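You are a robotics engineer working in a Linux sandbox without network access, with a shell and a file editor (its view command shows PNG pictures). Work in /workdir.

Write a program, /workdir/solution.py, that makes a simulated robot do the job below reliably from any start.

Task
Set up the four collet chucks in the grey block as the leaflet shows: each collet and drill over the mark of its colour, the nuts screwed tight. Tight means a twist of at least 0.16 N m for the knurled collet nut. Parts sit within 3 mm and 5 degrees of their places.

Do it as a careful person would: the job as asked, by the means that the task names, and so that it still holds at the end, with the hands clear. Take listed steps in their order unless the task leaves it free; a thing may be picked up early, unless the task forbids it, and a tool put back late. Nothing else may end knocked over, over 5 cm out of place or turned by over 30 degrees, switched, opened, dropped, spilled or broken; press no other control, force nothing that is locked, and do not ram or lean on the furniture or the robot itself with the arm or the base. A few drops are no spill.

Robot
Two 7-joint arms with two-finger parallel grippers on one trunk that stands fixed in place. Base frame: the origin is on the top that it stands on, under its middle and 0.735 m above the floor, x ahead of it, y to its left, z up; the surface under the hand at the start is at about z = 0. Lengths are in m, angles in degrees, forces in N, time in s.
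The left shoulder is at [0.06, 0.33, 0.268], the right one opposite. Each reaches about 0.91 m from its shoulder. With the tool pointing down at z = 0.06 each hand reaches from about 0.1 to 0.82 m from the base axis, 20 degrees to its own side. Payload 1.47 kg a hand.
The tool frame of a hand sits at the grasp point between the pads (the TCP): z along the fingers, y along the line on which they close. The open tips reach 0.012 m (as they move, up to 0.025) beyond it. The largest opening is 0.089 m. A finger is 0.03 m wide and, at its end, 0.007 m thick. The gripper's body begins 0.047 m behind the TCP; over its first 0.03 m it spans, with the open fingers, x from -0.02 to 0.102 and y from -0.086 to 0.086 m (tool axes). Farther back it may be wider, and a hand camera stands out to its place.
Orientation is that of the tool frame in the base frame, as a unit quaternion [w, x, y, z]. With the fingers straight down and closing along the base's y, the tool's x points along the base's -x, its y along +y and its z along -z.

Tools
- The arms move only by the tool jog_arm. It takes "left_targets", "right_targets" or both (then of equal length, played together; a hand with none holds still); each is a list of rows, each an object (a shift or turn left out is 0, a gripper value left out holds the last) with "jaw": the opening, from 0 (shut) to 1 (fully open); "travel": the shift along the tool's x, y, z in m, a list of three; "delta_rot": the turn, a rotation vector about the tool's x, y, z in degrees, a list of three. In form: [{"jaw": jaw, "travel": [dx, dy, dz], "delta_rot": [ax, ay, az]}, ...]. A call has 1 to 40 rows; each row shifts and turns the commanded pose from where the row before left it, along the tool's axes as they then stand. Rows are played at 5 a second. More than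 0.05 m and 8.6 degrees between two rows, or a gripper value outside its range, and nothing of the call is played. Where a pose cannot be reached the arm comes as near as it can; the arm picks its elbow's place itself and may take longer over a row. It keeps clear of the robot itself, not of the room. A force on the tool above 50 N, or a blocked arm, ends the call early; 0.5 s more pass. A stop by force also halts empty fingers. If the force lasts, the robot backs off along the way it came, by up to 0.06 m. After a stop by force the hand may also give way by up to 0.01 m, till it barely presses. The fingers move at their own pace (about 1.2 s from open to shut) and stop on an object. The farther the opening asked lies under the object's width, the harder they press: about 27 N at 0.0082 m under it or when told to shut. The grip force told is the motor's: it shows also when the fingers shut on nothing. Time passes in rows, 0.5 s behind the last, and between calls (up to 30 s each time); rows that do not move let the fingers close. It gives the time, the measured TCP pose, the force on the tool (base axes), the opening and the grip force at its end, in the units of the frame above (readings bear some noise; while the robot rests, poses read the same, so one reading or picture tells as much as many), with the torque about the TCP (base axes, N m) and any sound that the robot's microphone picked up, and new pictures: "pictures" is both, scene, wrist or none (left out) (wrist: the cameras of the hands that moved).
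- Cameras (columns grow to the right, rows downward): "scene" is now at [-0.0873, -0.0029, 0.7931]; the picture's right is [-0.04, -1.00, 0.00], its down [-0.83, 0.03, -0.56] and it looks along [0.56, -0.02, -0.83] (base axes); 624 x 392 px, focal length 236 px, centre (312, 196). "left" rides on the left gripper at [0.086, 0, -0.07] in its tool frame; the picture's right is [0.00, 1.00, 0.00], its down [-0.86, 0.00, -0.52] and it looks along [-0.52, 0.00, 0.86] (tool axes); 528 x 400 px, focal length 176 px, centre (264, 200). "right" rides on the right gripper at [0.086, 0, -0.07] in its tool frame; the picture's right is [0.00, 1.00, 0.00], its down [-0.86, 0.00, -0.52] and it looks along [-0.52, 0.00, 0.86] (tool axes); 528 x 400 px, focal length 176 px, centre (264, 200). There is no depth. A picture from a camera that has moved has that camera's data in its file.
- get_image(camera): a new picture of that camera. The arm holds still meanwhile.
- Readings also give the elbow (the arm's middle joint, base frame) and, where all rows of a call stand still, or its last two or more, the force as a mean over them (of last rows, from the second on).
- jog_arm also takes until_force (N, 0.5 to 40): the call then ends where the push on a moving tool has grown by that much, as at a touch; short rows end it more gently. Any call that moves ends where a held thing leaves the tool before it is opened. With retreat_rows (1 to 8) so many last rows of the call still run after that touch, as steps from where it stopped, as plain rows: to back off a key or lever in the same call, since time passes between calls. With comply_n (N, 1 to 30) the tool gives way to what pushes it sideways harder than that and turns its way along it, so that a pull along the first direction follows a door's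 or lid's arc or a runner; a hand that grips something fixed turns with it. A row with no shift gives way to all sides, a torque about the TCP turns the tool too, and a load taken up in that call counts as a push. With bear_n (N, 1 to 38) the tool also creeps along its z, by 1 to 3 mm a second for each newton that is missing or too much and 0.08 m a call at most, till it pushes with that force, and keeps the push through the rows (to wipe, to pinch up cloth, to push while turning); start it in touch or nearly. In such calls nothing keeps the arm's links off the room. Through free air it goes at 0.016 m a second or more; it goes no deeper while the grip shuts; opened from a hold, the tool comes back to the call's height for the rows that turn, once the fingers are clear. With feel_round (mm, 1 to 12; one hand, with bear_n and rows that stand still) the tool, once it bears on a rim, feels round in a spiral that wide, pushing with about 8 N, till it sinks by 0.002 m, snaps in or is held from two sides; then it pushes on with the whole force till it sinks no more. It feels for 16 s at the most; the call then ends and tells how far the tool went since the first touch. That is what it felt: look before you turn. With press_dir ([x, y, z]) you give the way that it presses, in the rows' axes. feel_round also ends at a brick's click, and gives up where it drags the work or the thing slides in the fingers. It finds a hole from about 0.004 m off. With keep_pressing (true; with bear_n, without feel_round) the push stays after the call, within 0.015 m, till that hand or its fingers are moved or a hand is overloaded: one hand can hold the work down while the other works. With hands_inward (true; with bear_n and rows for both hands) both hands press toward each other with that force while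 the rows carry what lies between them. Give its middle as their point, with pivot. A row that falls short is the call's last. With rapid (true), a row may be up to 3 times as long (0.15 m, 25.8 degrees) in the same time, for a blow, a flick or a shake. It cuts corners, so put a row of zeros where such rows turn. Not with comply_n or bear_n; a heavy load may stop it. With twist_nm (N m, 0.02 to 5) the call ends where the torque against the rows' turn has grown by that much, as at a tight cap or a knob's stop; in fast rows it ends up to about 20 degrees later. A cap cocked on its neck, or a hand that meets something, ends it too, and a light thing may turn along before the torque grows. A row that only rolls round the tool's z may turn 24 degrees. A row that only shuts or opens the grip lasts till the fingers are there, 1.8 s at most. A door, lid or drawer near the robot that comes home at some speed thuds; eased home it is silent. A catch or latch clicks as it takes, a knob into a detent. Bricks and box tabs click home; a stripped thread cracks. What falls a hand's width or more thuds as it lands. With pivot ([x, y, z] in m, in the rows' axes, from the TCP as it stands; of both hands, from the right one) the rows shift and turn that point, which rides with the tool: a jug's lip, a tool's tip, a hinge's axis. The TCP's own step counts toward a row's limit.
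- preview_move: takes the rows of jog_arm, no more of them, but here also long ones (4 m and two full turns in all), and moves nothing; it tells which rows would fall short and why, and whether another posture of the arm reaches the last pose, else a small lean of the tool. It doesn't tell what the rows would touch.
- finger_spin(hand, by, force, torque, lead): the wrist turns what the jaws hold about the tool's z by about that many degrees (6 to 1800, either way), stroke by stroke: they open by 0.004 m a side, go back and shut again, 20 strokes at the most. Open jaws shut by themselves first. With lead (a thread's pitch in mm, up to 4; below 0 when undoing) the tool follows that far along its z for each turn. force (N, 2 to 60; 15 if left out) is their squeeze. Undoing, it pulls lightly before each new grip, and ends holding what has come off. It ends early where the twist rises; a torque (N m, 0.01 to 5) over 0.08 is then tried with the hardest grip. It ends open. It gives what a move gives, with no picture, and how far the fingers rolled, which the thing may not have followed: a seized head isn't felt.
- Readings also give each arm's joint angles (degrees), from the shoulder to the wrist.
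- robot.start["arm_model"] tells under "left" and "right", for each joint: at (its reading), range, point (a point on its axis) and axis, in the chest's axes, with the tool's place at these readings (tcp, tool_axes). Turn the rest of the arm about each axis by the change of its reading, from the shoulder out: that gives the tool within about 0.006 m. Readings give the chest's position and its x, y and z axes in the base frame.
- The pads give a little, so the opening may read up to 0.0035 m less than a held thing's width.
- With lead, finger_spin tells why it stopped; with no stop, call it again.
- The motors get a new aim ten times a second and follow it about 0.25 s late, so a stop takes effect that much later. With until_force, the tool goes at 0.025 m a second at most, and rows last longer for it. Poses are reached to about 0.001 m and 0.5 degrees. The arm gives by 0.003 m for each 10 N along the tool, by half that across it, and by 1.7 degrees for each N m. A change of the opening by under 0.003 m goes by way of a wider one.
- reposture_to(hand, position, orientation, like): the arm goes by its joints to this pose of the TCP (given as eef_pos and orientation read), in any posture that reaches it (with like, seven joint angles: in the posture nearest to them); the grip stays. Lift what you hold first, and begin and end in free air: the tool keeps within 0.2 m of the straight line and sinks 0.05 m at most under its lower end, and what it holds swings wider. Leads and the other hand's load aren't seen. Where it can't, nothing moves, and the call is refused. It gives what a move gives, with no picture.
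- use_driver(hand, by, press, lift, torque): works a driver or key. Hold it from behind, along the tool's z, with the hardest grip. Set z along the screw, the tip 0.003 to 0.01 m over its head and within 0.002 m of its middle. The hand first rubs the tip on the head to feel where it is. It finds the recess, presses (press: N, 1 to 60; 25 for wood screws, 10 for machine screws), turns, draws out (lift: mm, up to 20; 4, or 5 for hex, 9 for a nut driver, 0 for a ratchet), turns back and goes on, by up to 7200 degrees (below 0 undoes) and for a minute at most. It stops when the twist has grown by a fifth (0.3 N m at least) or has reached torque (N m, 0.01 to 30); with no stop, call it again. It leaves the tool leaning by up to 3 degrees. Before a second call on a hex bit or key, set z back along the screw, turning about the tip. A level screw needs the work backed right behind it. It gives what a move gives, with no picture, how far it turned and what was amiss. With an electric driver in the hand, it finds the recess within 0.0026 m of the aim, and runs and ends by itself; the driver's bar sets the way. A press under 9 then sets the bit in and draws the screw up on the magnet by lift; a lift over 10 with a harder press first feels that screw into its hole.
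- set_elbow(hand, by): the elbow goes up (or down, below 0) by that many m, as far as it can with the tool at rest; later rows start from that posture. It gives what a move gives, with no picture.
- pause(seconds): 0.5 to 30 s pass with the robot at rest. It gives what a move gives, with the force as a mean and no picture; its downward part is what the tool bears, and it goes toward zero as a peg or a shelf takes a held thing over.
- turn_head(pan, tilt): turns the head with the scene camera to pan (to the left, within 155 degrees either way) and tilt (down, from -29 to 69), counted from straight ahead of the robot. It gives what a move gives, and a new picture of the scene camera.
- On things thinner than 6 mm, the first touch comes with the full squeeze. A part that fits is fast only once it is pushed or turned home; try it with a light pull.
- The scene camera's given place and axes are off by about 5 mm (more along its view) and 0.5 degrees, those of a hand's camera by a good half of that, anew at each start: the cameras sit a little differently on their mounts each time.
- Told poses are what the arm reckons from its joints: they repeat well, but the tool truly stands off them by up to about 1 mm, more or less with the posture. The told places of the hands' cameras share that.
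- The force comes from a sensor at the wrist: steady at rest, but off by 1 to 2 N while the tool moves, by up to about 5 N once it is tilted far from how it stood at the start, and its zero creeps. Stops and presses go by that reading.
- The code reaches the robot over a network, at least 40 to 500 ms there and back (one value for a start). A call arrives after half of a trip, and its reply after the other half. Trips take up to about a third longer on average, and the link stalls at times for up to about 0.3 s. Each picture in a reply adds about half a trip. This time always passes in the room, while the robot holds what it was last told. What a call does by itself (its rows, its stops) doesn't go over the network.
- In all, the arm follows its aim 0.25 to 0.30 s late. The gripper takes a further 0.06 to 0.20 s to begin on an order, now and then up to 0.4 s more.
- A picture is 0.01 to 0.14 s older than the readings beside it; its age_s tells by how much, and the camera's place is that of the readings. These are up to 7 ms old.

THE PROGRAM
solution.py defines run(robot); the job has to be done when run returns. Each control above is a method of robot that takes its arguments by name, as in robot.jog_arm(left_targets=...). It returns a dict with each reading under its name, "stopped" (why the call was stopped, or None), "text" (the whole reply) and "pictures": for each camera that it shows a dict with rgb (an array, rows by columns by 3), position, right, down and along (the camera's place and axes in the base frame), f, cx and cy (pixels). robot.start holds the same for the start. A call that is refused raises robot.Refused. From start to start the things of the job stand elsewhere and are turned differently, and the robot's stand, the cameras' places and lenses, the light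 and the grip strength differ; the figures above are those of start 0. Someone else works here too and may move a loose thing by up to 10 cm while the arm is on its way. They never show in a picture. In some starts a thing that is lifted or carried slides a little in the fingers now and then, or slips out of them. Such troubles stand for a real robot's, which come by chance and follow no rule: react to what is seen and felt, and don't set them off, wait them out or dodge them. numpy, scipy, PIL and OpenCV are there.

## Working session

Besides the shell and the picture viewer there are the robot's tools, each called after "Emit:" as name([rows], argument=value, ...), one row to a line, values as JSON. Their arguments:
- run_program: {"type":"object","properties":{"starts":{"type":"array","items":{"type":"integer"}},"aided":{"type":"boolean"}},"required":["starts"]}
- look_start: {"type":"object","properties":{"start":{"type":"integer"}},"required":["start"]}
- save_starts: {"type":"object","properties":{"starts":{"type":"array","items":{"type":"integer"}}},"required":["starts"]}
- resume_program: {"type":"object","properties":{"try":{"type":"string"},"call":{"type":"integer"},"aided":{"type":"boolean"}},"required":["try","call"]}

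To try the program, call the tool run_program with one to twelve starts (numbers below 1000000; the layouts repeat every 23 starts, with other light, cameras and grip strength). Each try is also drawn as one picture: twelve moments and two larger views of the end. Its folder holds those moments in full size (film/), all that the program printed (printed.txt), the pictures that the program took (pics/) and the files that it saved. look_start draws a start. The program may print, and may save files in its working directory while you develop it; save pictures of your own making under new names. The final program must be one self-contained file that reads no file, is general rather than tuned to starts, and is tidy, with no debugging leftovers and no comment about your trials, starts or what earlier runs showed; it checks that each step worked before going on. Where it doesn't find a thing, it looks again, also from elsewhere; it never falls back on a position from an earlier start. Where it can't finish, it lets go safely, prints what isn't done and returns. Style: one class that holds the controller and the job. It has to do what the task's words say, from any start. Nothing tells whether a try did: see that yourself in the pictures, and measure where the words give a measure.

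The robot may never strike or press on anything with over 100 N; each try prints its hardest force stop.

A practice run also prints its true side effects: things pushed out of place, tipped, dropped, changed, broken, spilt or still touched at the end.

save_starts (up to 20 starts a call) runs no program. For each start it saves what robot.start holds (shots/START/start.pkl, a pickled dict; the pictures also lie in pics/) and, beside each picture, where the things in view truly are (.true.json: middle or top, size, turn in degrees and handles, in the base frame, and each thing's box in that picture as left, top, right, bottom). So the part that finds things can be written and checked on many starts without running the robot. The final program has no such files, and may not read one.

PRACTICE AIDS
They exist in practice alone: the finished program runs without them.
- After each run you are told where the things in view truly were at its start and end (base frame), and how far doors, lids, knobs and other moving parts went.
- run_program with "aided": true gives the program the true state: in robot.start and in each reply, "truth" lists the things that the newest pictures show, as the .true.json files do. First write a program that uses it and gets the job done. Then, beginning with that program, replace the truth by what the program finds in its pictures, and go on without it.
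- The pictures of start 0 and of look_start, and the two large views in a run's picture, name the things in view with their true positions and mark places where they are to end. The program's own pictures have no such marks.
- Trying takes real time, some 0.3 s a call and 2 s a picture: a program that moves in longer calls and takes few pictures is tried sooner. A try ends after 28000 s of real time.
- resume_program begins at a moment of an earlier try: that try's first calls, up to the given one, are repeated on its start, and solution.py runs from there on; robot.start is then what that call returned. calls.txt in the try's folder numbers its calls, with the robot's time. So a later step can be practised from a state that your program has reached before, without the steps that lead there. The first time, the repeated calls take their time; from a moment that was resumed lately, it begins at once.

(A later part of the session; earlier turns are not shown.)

```bash
cd /workdir && cat src/00_head.py src/40_job.py
```

```text
"""Sets up four collet chucks in their block: chucks, collets, drills, then the nuts, screwed tight.

A hand pose is [x, y, z, yaw, lean]: the point between the fingertips, the turn about the vertical
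(180 puts the hand camera on the far side) and the lean about the line on which the fingers close.
A part is a dict with its kind, its colour, its foot and axes (z runs from the foot to the head) and, once it is
set in, its station: the hole of the block with the mark of that colour. A view is a picture with its camera's data.
"""
import collections
import contextlib
import functools
import itertools

import cv2
import numpy as np
from scipy import ndimage
from scipy.optimize import least_squares
from scipy.spatial.transform import Rotation

# Measures of the robot.
SIDE = {"left": 1, "right": -1}
OTHER = {"left": "right", "right": "left"}
UPPER_ARM, FOREARM, WRIST_OFFSET, HAND_LENGTH = 0.2977, 0.3512, 0.076, 0.2715
UPPER_ARM_CRANK, FOREARM_CRANK = np.radians([10.2, 12.7])
EASY_JOINTS = np.array([(-90, 90), (-43, 90), (-1, 1), (46, 179), (-95, 95), (22, 150), (-165, 165)])
LONGEST_ROW, WIDEST_ROW = 0.049, 8.45
FULL_GAP, HALF_PAD = 0.0888, 0.015
TIP = np.array([0.0, 0.0, 0.0245])
CAMERA = np.array([0.086, 0.0, -0.07])
UP = np.array([0.0, 0.0, 1.0])

# How the colours look in a picture: hue, its spread and least saturation; the mix of channels that brings each out.
COLOURS = ("red", "yellow", "green", "blue")
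PAINT = {"red": (1, 14, 0.42), "yellow": (46, 10, 0.55), "green": (120, 45, 0.3), "blue": (230, 24, 0.36)}
CONTRAST = {"red": (1.0, -0.7, -0.3), "yellow": (0.5, 0.5, -1.0), "green": (-0.8, 1.0, -0.2),
            "blue": (-0.8, -0.2, 1.0), "dark": (-0.34, -0.33, -0.33)}
FAINTEST_EDGE, RING_POINTS = 2.5, 60
SIGHT_LINE = np.geomspace(0.0005, 0.11, 22)

# Measures of the block, in its own frame: y runs along the row of holes.
PITCH = 0.075
RAIL_TOP = 0.0515
MARK_OFFSET, MARK_LENGTH, MARK_WIDTH = 0.02625, 0.044, 0.0065
BLOCK_HALF = (0.037, 0.152)
LANE_OFFSET, LANE_HALF_LENGTH = 0.08, 0.21

# Measures of the parts, from the foot up.
DRILL_RADIUS = {"red": 0.003, "yellow": 0.004, "green": 0.005, "blue": 0.006}
DRILL_LENGTH = {"red": 0.090, "yellow": 0.096, "green": 0.102, "blue": 0.108}
FLATS, SHANK_WIDTH, NUT_WIDTH = 0.0196, 0.020, 0.0414
# The ways in which a part rests: its axis' angle from the vertical and the height of its foot.
RESTS = {"chuck": [(0, 0.0), (90, 0.0196), (180, 0.086)], "collet": [(0, 0.0), (81, 0.0092), (180, 0.035)],
         "drill": [(90, 0.0045)], "nut": [(0, 0.0), (90, 0.021), (180, 0.023)]}
# The heights at which fallen parts are looked for, and how far a part may be from the blob that it makes.
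FALLEN_LEVELS = (0.008, 0.022, 0.038, 0.056, 0.075)
BLOB_ERROR = {"chuck": 0.033, "collet": 0.0045, "drill": 0.0045, "nut": 0.018}

# Measures of the holders, the leaflet's stand and the table round the block.
HOLDER_FLOOR, HOLDER_TOP, TALLEST_LOOSE = 0.005, 0.033, 0.12
HOLDER_MARGIN = {"chuck": 0.032, "drill": 0.026}
LEAFLET_HALF_WIDTH, LEAFLET_DEPTH, LEAFLET_HEEL, LEAFLET_TOP = 0.21, 0.148, 0.046, 0.265
WORK_HALF_WIDTH, WORK_DEPTH = 0.47, 0.185

# How standing parts are taken: the opening to come with, the hand's leans, and the fingertips' height over the foot.
OPENING = {"chuck": 0.056, "collet": 0.042, "drill": 0.024, "nut": 0.058}
LEANS = {"chuck": (0, -12), "collet": (0, -15), "drill": (0, -15, -30), "nut": (-27,)}
GRIP_HEIGHT = {"chuck": 0.060, "collet": 0.018, "drill": 0.055, "nut": 0.0095}
LEAST_LEAN, MOST_LEAN = -41, 58

# How the parts are set in, in the leaflet's order: the push, the room left under them on the way, and the height
# of the foot on the rim, deep enough to let go, and in its seat.
KINDS = ("chuck", "collet", "drill", "nut")
PUSH = {"chuck": 10, "collet": 5, "drill": 5, "nut": 6}
HEADROOM = {"chuck": 0.018, "collet": 0.018, "drill": 0.055, "nut": 0.018}
RIM = {"chuck": 0.044, "collet": 0.092, "drill": 0.1055, "nut": 0.1055}
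DEEP = {"chuck": 0.008, "collet": 0.085, "drill": 0.080, "nut": 0.0888}
SEAT = {"chuck": 0.006, "collet": 0.0702, "drill": 0.070, "nut": 0.0865}
# The offsets with which a hole is felt for, and the turns with which a chuck's flats are.
PECKS = 0.001 * np.array([(0, 0), (2.2, 0), (-2.2, 0), (0, 2), (0, -2), (2, 2), (-2, 2), (-2, -2), (2, -2),
                          (4.4, 0), (-4.4, 0), (6.5, 0), (-6.5, 0)])
WIGGLES = sorted(range(-10, 11, 2), key=abs)
MOST_ATTEMPTS = 12

# How the nuts are screwed down.
SCREWING_HEIGHT, SCREWING_LEAN, SCREWING_GAP = 0.089, -40.0, 0.05
THREAD_TURN, MOST_TURN, TIGHT_SEAT = 1020.0, 1600.0, 0.082
# The twist to aim for, and the least that two strokes in a row must take; the task asks for 0.16 N m.
TIGHT_TWIST, ENOUGH_TWIST = 0.30, 0.22


def about(axis, degrees):
    return cv2.Rodrigues(np.radians(degrees) * np.eye(3)["xyz".index(axis)])[0]


def tool_axes(yaw, lean):
    return about("z", yaw) @ np.diag([-1.0, 1.0, -1.0]) @ about("y", lean)


def wrapped(degrees, period=360.0):
    return (degrees + period / 2) % period - period / 2


def unit(vectors):
    return vectors / (np.linalg.norm(vectors, axis=-1, keepdims=True) + 1e-12)


def angle_between(first, second, axis):
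    return np.arctan2(np.cross(first, second) @ axis, first @ second)


def past_corner(first, second):
    """The distance from a square corner, given those from its two faces."""
    return np.where((first > 0) & (second > 0), np.sqrt(first ** 2 + second ** 2), np.maximum(first, second))


def raised(pose, by):
    return np.add(pose, [0, 0, by, 0, 0])


def at_height(pose, z):
    return np.array([pose[0], pose[1], z, pose[3], pose[4]])


def ring(height, radius, flats):
    """Points round the z axis, on a circle that is cut off by two flats."""
    angles = np.linspace(0, 2 * np.pi, RING_POINTS, endpoint=False)
    x, y = radius * np.cos(angles), np.clip(radius * np.sin(angles), -flats, flats)
    return np.column_stack([x, y, np.full(RING_POINTS, height)])


@functools.cache
def pieces(kind, colour):
    """A part as convex pieces: how each stands out in a picture, its (height, radius) profile and its corners.

    The first piece is the one to spot the part by; a profile of one entry is the mouth of a hole.
    """
    if kind == "chuck":
        shape = [("dark", [(0.040, 0.0245), (0.056, 0.0245)]),
                 ("any", [(0.0714, 0.0158), (0.085, 0.0158), (0.086, 0.0148)]), ("dark", [(0.086, 0.0127)]),
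                 ("any", [(0.056, 0.0148), (0.0714, 0.0148)]), ("any", [(0.0, 0.01), (0.040, 0.01)])]
    elif kind == "collet":
        shape = [(colour, [(0.0234, 0.0126), (0.0297, 0.0126), (0.035, 0.0096)]),
                 ("any", [(0.0, 0.0095), (0.022, 0.0113)]),
                 ("not " + colour, [(0.035, DRILL_RADIUS[colour] + 0.001)]), ("any", [(0.0, 0.0094)])]
    elif kind == "drill":
        radius, length = DRILL_RADIUS[colour] - 0.0002, DRILL_LENGTH[colour] - 0.0005
        shape = [("band of " + colour, [(0.038, radius), (0.048, radius)]),
                 ("any", [(0.0, radius), (length - 0.6 * radius, radius), (length, 0.0)])]
    else:
        shape = [("dark", [(0.0, 0.0197), (0.001, 0.0206), (0.0175, 0.0206), (0.023, 0.0177)]),
                 ("dark", [(0.023, 0.0106)]), ("dark", [(0.0, 0.0165)])]
    flats = FLATS if kind == "chuck" else np.inf
    return [(channel, np.array(profile), np.concatenate([ring(height, radius, flats) for height, radius in profile]))
            for channel, profile in shape]


def shape_of(part):
    return pieces(part["kind"], part["colour"])


def new_part(kind, colour, foot, axes):
    return {"kind": kind, "colour": colour, "foot": np.asarray(foot, float), "axes": axes,
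            "identity": object(), "station": None, "stood at": None, "failed grasps": []}


def width_of(part):
    return {"chuck": 0.031, "collet": 0.0255, "nut": NUT_WIDTH}.get(part["kind"]) or 2 * DRILL_RADIUS[part["colour"]]


def corners_of(part):
    return part["foot"] + np.concatenate([corners[::5] for _, _, corners in shape_of(part)]) @ part["axes"].T


def turned(part, rotation, pivot):
    return dict(part, foot=pivot + rotation @ (part["foot"] - pivot), axes=rotation @ part["axes"])


def heading_of(vector):
    return np.degrees(np.arctan2(vector[1], vector[0]))


def along_part(part, height):
    return part["foot"] + height * part["axes"][:, 2]


def eye_height(kind, colour):
    return pieces(kind, colour)[0][1][[0, -1], 0].mean()


def eye_catcher(part):
    """The middle of the piece that a part is spotted by."""
    return along_part(part, eye_height(part["kind"], part["colour"]))


def reversed_part(part):
    return turned(part, part["axes"] @ about("x", 180) @ part["axes"].T, eye_catcher(part))


def prisms_of(part):
    """Upright prisms (centre, yaw, half sizes, radius of rounding, top) that enclose a part."""
    axis, prisms = part["axes"][:, 2], []
    level, steep = np.hypot(*axis[:2]), abs(axis[2])
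    for profile in (profile for _, profile, _ in shape_of(part) if len(profile) > 1):
        (first, last), radius = profile[[0, -1], 0], profile[:, 1].max()
        half = (last - first) / int((last - first) * level / 0.02 + 1) / 2
        for height in np.arange(first + half, last, 2 * half):
            centre = along_part(part, height)
            prisms.append((centre[:2], heading_of(axis), (half * level, radius * (1 - steep)), radius * steep,
                           centre[2] + half * steep + radius * level))
    return prisms


def tilt_of(part):
    return np.degrees(np.arccos(np.clip(part["axes"][2, 2], -1, 1)))


def on_end(part):
    return abs(tilt_of(part) - 90) > 80


def upright(part):
    return tilt_of(part) < 10


def settled(part):
    """A part as it comes to rest on the table."""
    tilt, height = min(RESTS[part["kind"]], key=lambda rest: abs(rest[0] - tilt_of(part)))
    hinge = unit(np.cross(UP, part["axes"][:, 2]))
    part = turned(part, cv2.Rodrigues(np.radians(tilt - tilt_of(part)) * hinge)[0], eye_catcher(part))
    return dict(part, foot=np.append(part["foot"][:2], height))


def slant_of(axis):
    """The lean at which the hand holds a part upright, given the part's axis in the tool's frame."""
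    return np.degrees(np.arctan2(axis[0], -axis[2]))


def least_opening(part, pose):
    """The opening with which the fingers just get round a part."""
    on_shank = part["kind"] == "chuck" and (pose[:3] - eye_catcher(part)) @ part["axes"][:, 2] < 0
    return (SHANK_WIDTH if on_shank else width_of(part)) + 0.007


def resting_leans(kind, slant):
    """The leans at which a part that is held at a slant can be put on the table, standing if possible."""
    leans = [(wrapped(slant + sense * tilt), 40 if tilt % 180 and kind != "nut" else 0)
             for tilt, _ in RESTS[kind] for sense in (1, -1)]
    return [np.clip(lean, LEAST_LEAN, MOST_LEAN) for lean, fall in leans if LEAST_LEAN - fall < lean < MOST_LEAN + fall]


def detours(kind, slant):
    """How often a part that is held at a slant must be put down before it can be set in."""
    if LEAST_LEAN < slant < LEANS[kind][0] + 5:
        return 0
    return min((1 + (abs(wrapped(lean - slant)) > 170) for lean in resting_leans(kind, slant)), default=np.inf)


def grip_heights(part, slant):
    """How far from its foot the fingertips may meet the axis of a fallen part, clear of a chuck's flange."""
    kind, across, along = part["kind"], abs(np.sin(np.radians(slant))), np.cos(np.radians(slant))
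    if kind == "chuck":
        leaning_away, leaning_over = HALF_PAD * across, (HALF_PAD + 0.022 * abs(along)) / (across + 0.001)
        heights = [face + sense * (leaning_away if sense * along > 0 else leaning_over)
                   for face, sense in ((0.059, 1), (0.038, -1))]
        return [height for height in heights if 0.008 < height < 0.08]
    if kind == "drill":
        return [0.046] + [0.025, 0.07] * bool(across > 0.9)
    middle = GRIP_HEIGHT[kind] + (0.003 if kind == "collet" else 0.001) * across
    return [middle] + [eye_height(kind, part["colour"]) + shift for shift in (0, -0.011, 0.011) if across > 0.9]


class ChuckSetter:
    """The controller of both arms and the job."""

    def __init__(self, robot):
        self.robot = robot
        self.mishaps = (RuntimeError, ValueError, cv2.error, robot.Refused)
        self.state = robot.start
        self.aim = {hand: self.measured(hand) for hand in SIDE}
        self.pose = {hand: self.measured_pose(hand) for hand in SIDE}
        self.mount = {hand: np.zeros(6) for hand in SIDE}
        self.held = {hand: None for hand in SIDE}
        self.block = None
        self.order = COLOURS
        self.parts = []
        self.fixtures = {}
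        self.holes = collections.defaultdict(list)
        self.leaflet = None
        self.last_seen = np.array([0.45, 0.0])
        self.attempts = collections.Counter()
        self.tight = set()


    # ------------------------------------------------------------------ taking a part

    def loose(self, kind, colour):
        return [part for part in self.parts
                if part["kind"] == kind and part["colour"] in (None, colour) and not part["station"]]

    def placed(self, kind, colour):
        return next((part for part in self.parts if part["kind"] == kind and part["station"] == colour), None)

    def may_work_at(self, hand, pose):
        """Whether fingertips and wrist keep away from the other, parked hand and from the ends of the table."""
        tip, wrist = SIDE[hand] * (pose[1] - self.block[1] - np.array([0, HAND_LENGTH]) * tool_axes(*pose[3:])[1, 2])
        return min(tip, wrist) > -0.18 and max(tip, wrist - 0.04) < WORK_HALF_WIDTH + 0.04 * SIDE[hand]

    def strain(self, hand, pose):
        """Grows as the upper arm comes down, and steeply as it nears the leaflet."""
        joints = self.posture(hand, np.asarray(pose, float))
        return 4 * max(0.0, joints[1] - 28) + 8000 * max(0.0, 0.022 - self.arm_room(hand, joints))

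    def awkwardness(self, hand, pose, yaw=180.0):
        return abs(pose[3] - yaw) + self.strain(hand, pose)

    def handiest(self, places, lean):
        """Both hands, first the one that reaches some places with less strain."""
        return sorted(SIDE, key=lambda hand: max(self.strain(hand, [x, y, 0.06, 180, lean]) - SIDE[hand] * y
                                                 for x, y in places))

    def grasp_at(self, hand, part, height, yaw, lean):
        """The pose with the pads over a part's axis, as far as what the part rests on allows."""
        tip, easy = along_part(part, height), self.easy_yaw(hand, part["foot"])
        if not upright(part):
            axis, along = part["axes"][:, 2], tool_axes(yaw, lean)[:, 2]
            tip += max(0.0, 0.008 - HALF_PAD * abs(along @ axis)) * unit(along - (along @ axis) * axis)
            floor = max(corners_of(part)[:, 2].min(), 0.0) + (-0.001 if part["kind"] == "drill" else 0.0015)
            tip[2] = max(tip[2], floor + HALF_PAD * abs(np.sin(np.radians(lean))))
        return np.array([*tip, easy + wrapped(yaw - easy), lean])
< truncated lines 329-525 >
...the part upright with its foot at a point."""
        lean = self.slant(hand)
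        return np.array([*(foot - self.carried(hand, [0, 0, 0, yaw, lean])["foot"]), yaw, lean])

    def flats_along_rails(self, hand, yaw):
        """The nearest yaw at which the held chuck's flats lie along the rails."""
        chuck = self.carried(hand, self.holding(hand, np.zeros(3), yaw))
        return yaw + wrapped(self.block[2] + 90 - heading_of(chuck["axes"][:, 0]), 180)

    def seating_yaw(self, hand, colour):
        """The easiest yaw at which there is room to set the held part in."""
        part, yaws = self.held[hand], range(90, 271, 10)
        if part["kind"] == "chuck":
            yaws = [self.flats_along_rails(hand, yaw) for yaw in (90, 270)]
        poses = [self.holding(hand, [*self.station(colour), SEAT[part["kind"]]], yaw) for yaw in yaws]
        poses.sort(key=lambda pose: self.awkwardness(hand, pose))
        for gap in (OPENING[part["kind"]], least_opening(self.carried(hand), self.pose[hand])):
            pose = self.best_pose(hand, poses, gap, enough=0.004)
            if pose is not None:
                return pose[3]
        if part["stood at"] is not None:
            part["failed grasps"].append(part["stood at"])
        raise RuntimeError("there is no room to set it in")

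    def lane_to(self, hand, goal):
        """Poses that take a load low over the open table before the block, instead of over the work."""
        (x, y, z), lane = self.pose[hand][:3], self.block[0] + LANE_OFFSET
        corner = max(x, lane), self.block[1] + np.clip(y - self.block[1], -LANE_HALF_LENGTH, LANE_HALF_LENGTH)
        poses = [np.array([*place, z, *goal[3:]]) for place in np.linspace(corner, (lane, goal[1]), 9)]
        poses = list(itertools.takewhile(lambda pose: self.reaches(hand, pose, margin=0.02), poses))
        return poses[:1] * bool(x < lane - 0.025) + poses[-1:]

    def line_up(self, hand, colour, entry):
        """Brings the held part over a station; returns the hand's yaw and the station's place as seen now."""
        height = entry + HEADROOM[self.held[hand]["kind"]]
        for again in range(3):
            goal = self.holding(hand, [*self.station(colour), height], self.seating_yaw(hand, colour))
            self.travel(hand, goal, via=() if again else self.lane_to(hand, goal))
            view = self.look(hand)
            if not self.sight_held(hand, view):
                break
        return goal[3], self.station_in(view, colour)

    def insert(self, hand, colour):
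        """Lowers the held part into its seat, feeling round if need be; returns whether it was felt to bottom."""
        kind = self.held[hand]["kind"]
        entry = {"chuck": RAIL_TOP, "nut": SEAT["drill"] + DRILL_LENGTH[colour]}.get(kind, RIM[kind])
        yaw, place = self.line_up(hand, colour, entry)
        yaw = self.flats_along_rails(hand, yaw) if kind == "chuck" else yaw
        offsets, turns, above = list(PECKS), list(WIGGLES), entry + 0.006
        while offsets and turns:
            aim = place + about("z", yaw)[:2, :2] @ offsets[0]
            over = self.holding(hand, [*aim, above], yaw + turns[0])
            if over[2] > self.pose[hand][2]:
                self.move(hand, at_height(self.pose[hand], over[2]), step=0.006)
            self.move(hand, at_height(over, self.pose[hand][2]), step=0.004, turn=2)
            self.lower(hand, over[2] - above + SEAT[kind] - 0.008, PUSH[kind])
            if not self.still_holds(hand):
                raise RuntimeError("it slipped out of the fingers")
            if self.carried(hand)["foot"][2] > DEEP[kind]:
                self.sight_held(hand, self.look(hand))
            height = self.carried(hand)["foot"][2]
            self.note("lowered", kind, colour, offsets[0] * 1000, turns[0], height * 1000, self.force(hand))
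            if height < SEAT[kind] - 0.006:
                break
            if height < DEEP[kind]:
                return abs(height - SEAT[kind]) < 0.0015
            if kind == "chuck" and height < 0.016:
                turns, above = turns[1:], 0.016
            else:
                offsets, above = offsets[1:], max(height, RIM[kind]) + 0.004
        if kind == "drill":
            self.held[hand]["stood at"] = None
        raise RuntimeError("it did not go into its seat")

    def check_seat(self, hand, part, colour):
        """Looks whether a part that was let go has sunk into its seat."""
        self.forget(part)
        seat = SEAT[part["kind"]]
        found = self.in_seat(self.look(hand), part, colour, seat)
        for yaw in (180, 180 - 50 * SIDE[hand]):
            if not found:
                self.travel(hand, [*self.station(colour) + [0.02, 0], 0.2, yaw, 0], gap=FULL_GAP)
                found = self.in_seat(self.look(hand), part, colour, seat)
        if found:
            part.update(found)
            self.parts.append(part)
        if not found or found["foot"][2] > seat + 0.0028:
            raise RuntimeError("it does not sit in its seat")

    def set_in(self, hand, colour):
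        """Sets the held part in, and makes sure by feel or by sight that it sits in its seat."""
        try:
            bottomed = self.insert(hand, colour)
        except RuntimeError:
            if self.still_holds(hand) or np.hypot(*(self.pose[hand][:2] - self.station(colour))) > 0.02:
                raise
            bottomed = False
        part = self.let_go(hand)
        if not bottomed or part["stood at"] is None:
            self.check_seat(hand, part, colour)
        part.update(station=colour, foot=np.append(self.station(colour), SEAT[part["kind"]]), axes=self.seated_axes())

    def make_room(self, parts, colour):
        """Makes room to take one of some hemmed-in parts, by moving a neighbour aside or else the part itself."""
        neighbours = [other for other in self.parts if other["kind"] in ("collet", "nut") and not other["station"]]
        for part, other in itertools.product(parts, neighbours):
            if 0 < np.linalg.norm(other["foot"] - part["foot"]) < 0.13:
                hand = self.choose_hand(part, colour, without=other) and self.choose_hand(other, colour)
                if hand:
                    self.pick(hand, other)
                    self.put_down(hand, self.free_spot(hand))
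                    return
        part = parts[0]
        self.last_seen = part["foot"][:2]
        part["failed grasps"].clear()
        if upright(part) or not self.drag(part):
            self.attempts[part["kind"], colour] += 3
            raise RuntimeError("there is no room to take it")

    def bring(self, kind, colour):
        """Takes a part to the station of a colour or, if that takes several steps, does the next of them."""
        def can_wait(part):
            return upright(part) and all(np.hypot(*(part["foot"][:2] - self.station(mark))) > 0.04 for mark in COLOURS)

        parts = sorted(self.loose(kind, colour), key=lambda part: (can_wait(part), -part["foot"][1]))
        for part in parts:
            hand = self.choose_hand(part, colour)
            if hand:
                self.pick(hand, part)
                if part["stood at"] is None and detours(kind, self.slant(hand)):
                    self.put_down(hand, self.free_spot(hand))
                else:
                    self.set_in(hand, colour)
                return
        self.make_room(parts, colour)

    def set_all(self, kind):
        """One step of the leaflet: a part of a kind goes to each station that is ready for it."""
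        def hemmed_in(colour):
            parts = self.loose(kind, colour)
            return bool(parts) and all(self.choose_grasp(hand, part, least=0.006) is None
                                       for part in parts for hand in SIDE)

        below = KINDS[:KINDS.index(kind)]
        while True:
            colours = [colour for colour in self.order if all(self.placed(other, colour) for other in below)
                       and not self.placed(kind, colour) and self.attempts[kind, colour] < MOST_ATTEMPTS]
            if not colours:
                return
            colours.sort(key=lambda colour: self.station(colour)[1] * (1 if kind in ("collet", "drill") else -1))
            colour = min(colours, key=lambda colour: (self.attempts[kind, colour] // 4, hemmed_in(colour)))
            self.attempts[kind, colour] += 1
            try:
                if self.attempts[kind, colour] > 1 or not self.loose(kind, colour):
                    self.search(kind, colour)
                self.bring(kind, colour)
            except self.mishaps as mishap:
                print("The %s for the %s mark: %s" % (kind, colour, mishap))
                self.recover()

    def put_back(self, hand):
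        """Puts a part that is still held back where it stood, or on a free spot."""
        if self.still_holds(hand):
            pose = self.held[hand]["stood at"]
            self.put_down(hand, self.free_spot(hand) if pose is None else pose)

    def withdraw(self, hand):
        """Lowers a part that is still held on to what is under it, lets go and lifts the hand."""
        if self.still_holds(hand):
            with contextlib.suppress(*self.mishaps):
                self.lower(hand, 0.02, 4)
        if self.held[hand]:
            self.forget(self.carried(hand))
            self.held[hand] = None
        if self.state[hand + "_finger_force"] > 3:
            self.set_gap(hand, self.gap(hand) + 0.012)
        if self.pose[hand][2] < 0.19:
            self.move(hand, at_height(self.pose[hand], 0.2), step=0.02)

    def recover(self):
        """After a mishap, leaves both hands empty and above everything."""
        for hand, step in itertools.product(SIDE, (self.put_back, self.withdraw)):
            try:
                step(hand)
            except self.mishaps as mishap:
                print("Freeing the %s hand: %s" % (hand, mishap))

    # ------------------------------------------------------------------ screwing

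    def twist(self, hand, centre):
        """The torque on the hand about the vertical through a place."""
        lever = self.measured(hand)[0] - [*centre, 0.0]
        return self.state[hand + "_ft_torque"][2] + np.cross(lever, self.force(hand))[2]

    def stroke(self, hand, pose_at, first, last, pace):
        """Turns the nut between the open fingers by one stroke; returns how far it went and the twist that it took."""
        centre = pose_at(first)[:2]
        self.move(hand, pose_at(first))
        idle = self.twist(hand, centre)
        if abs(self.set_gap(hand, 0) - NUT_WIDTH) > 0.0035:
            raise RuntimeError("the fingers did not close on it")
        while self.pose[hand][3] > last + 0.5 and self.twist(hand, centre) - idle < TIGHT_TWIST:
            if self.twist(hand, centre) - idle < 0.1 and self.pose[hand][3] > last + 4:
                self.move(hand, pose_at(last), turn=pace, twist_nm=0.18)
                if self.twist(hand, centre) - idle >= 0.1 or self.pose[hand][3] < last + 0.5:
                    continue
            self.move(hand, pose_at(max(last, self.pose[hand][3] - 4)))
        loaded = self.twist(hand, centre)
        self.note("stroke", first - self.pose[hand][3], loaded - idle, self.force(hand))
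        self.set_gap(hand, SCREWING_GAP)
        return first - self.pose[hand][3], loaded - self.twist(hand, centre)

    def tighten(self, colour):
        """Screws a nut down. The drill is too long to go inside the hand, so the hand leans and swings round it."""
        nut = self.placed("nut", colour)
        hand = self.handiest([nut["foot"][:2]], SCREWING_LEAN)[0]
        points = self.hand_points(SCREWING_GAP)
        own = [self.placed(kind, colour) for kind in ("chuck", "collet", "nut")]

        def pose_at(yaw):
            return np.array([*nut["foot"][:2], SCREWING_HEIGHT, yaw, SCREWING_LEAN])

        def end_of_swing(sense):
            for yaw in middle + sense * np.arange(1, 71):
                pose = pose_at(yaw)
                if (not self.reaches(hand, pose) or self.strain(hand, pose) > most
                        or self.room(pose, points, own) < 0.004):
                    break
            return yaw - sense

        middle = 180 + self.block[2]
        most = self.strain(hand, pose_at(middle)) + 60
        first, last = end_of_swing(1), end_of_swing(-1)
        self.note("swing", colour, hand, first, last, most)
        if first - last < 12:
            raise RuntimeError("there is no room to turn it")
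        self.use(hand)
        self.travel(hand, pose_at(middle), gap=SCREWING_GAP)
        total, hard_strokes = 0.0, 0
        while hard_strokes < 2 and total < MOST_TURN:
            turn, twist = self.stroke(hand, pose_at, first, last, 8 if total + first - last < THREAD_TURN else 4)
            total += max(turn, 10)
            hard_strokes = hard_strokes + 1 if twist > ENOUGH_TWIST else 0
        self.move(hand, pose_at(middle))
        self.move(hand, raised(pose_at(middle), 0.045), step=0.015)
        found = self.in_seat(self.look(hand), nut, colour, TIGHT_SEAT)
        self.note("screwed", colour, total, twist)
        if hard_strokes < 2:
            raise RuntimeError("it did not come tight")
        if total < 0.8 * THREAD_TURN and not (found and found["foot"][2] < TIGHT_SEAT + 0.002):
            raise RuntimeError("it jammed before it was down")
        self.tight.add(colour)

    def tighten_all(self):
        for colour in sorted(self.order, key=lambda colour: self.station(colour)[1]) * 2:
            if self.placed("nut", colour) and colour not in self.tight:
                try:
                    self.tighten(colour)
                except self.mishaps as mishap:
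                    print("The nut at the %s mark: %s" % (colour, mishap))
                    self.recover()

    # ------------------------------------------------------------------ the job

    def get_bearings(self):
        self.unwind()
        self.find_leaflet()
        self.find_block()
        views = []
        for hand in SIDE:
            self.use(hand)
            self.calibrate(hand)
            views += self.survey(hand)
        self.take_stock(views, fallen=False)

    def report(self):
        undone = ["the %s at the %s mark is not set" % pair
                  for pair in itertools.product(KINDS, COLOURS) if not self.placed(*pair)]
        undone += ["the nut at the %s mark is not tight" % colour for colour in COLOURS if colour not in self.tight]
        print("Not done: %s." % "; ".join(undone) if undone else "All four chucks are set up and their nuts are tight.")

    def run(self):
        try:
            self.get_bearings()
            for _ in range(2):
                self.attempts.clear()
                for kind in KINDS:
                    self.set_all(kind)
            self.tighten_all()
            self.park_both()
        except self.mishaps as mishap:
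            print("Stopped: %s" % mishap)
            self.recover()
        self.report()
```

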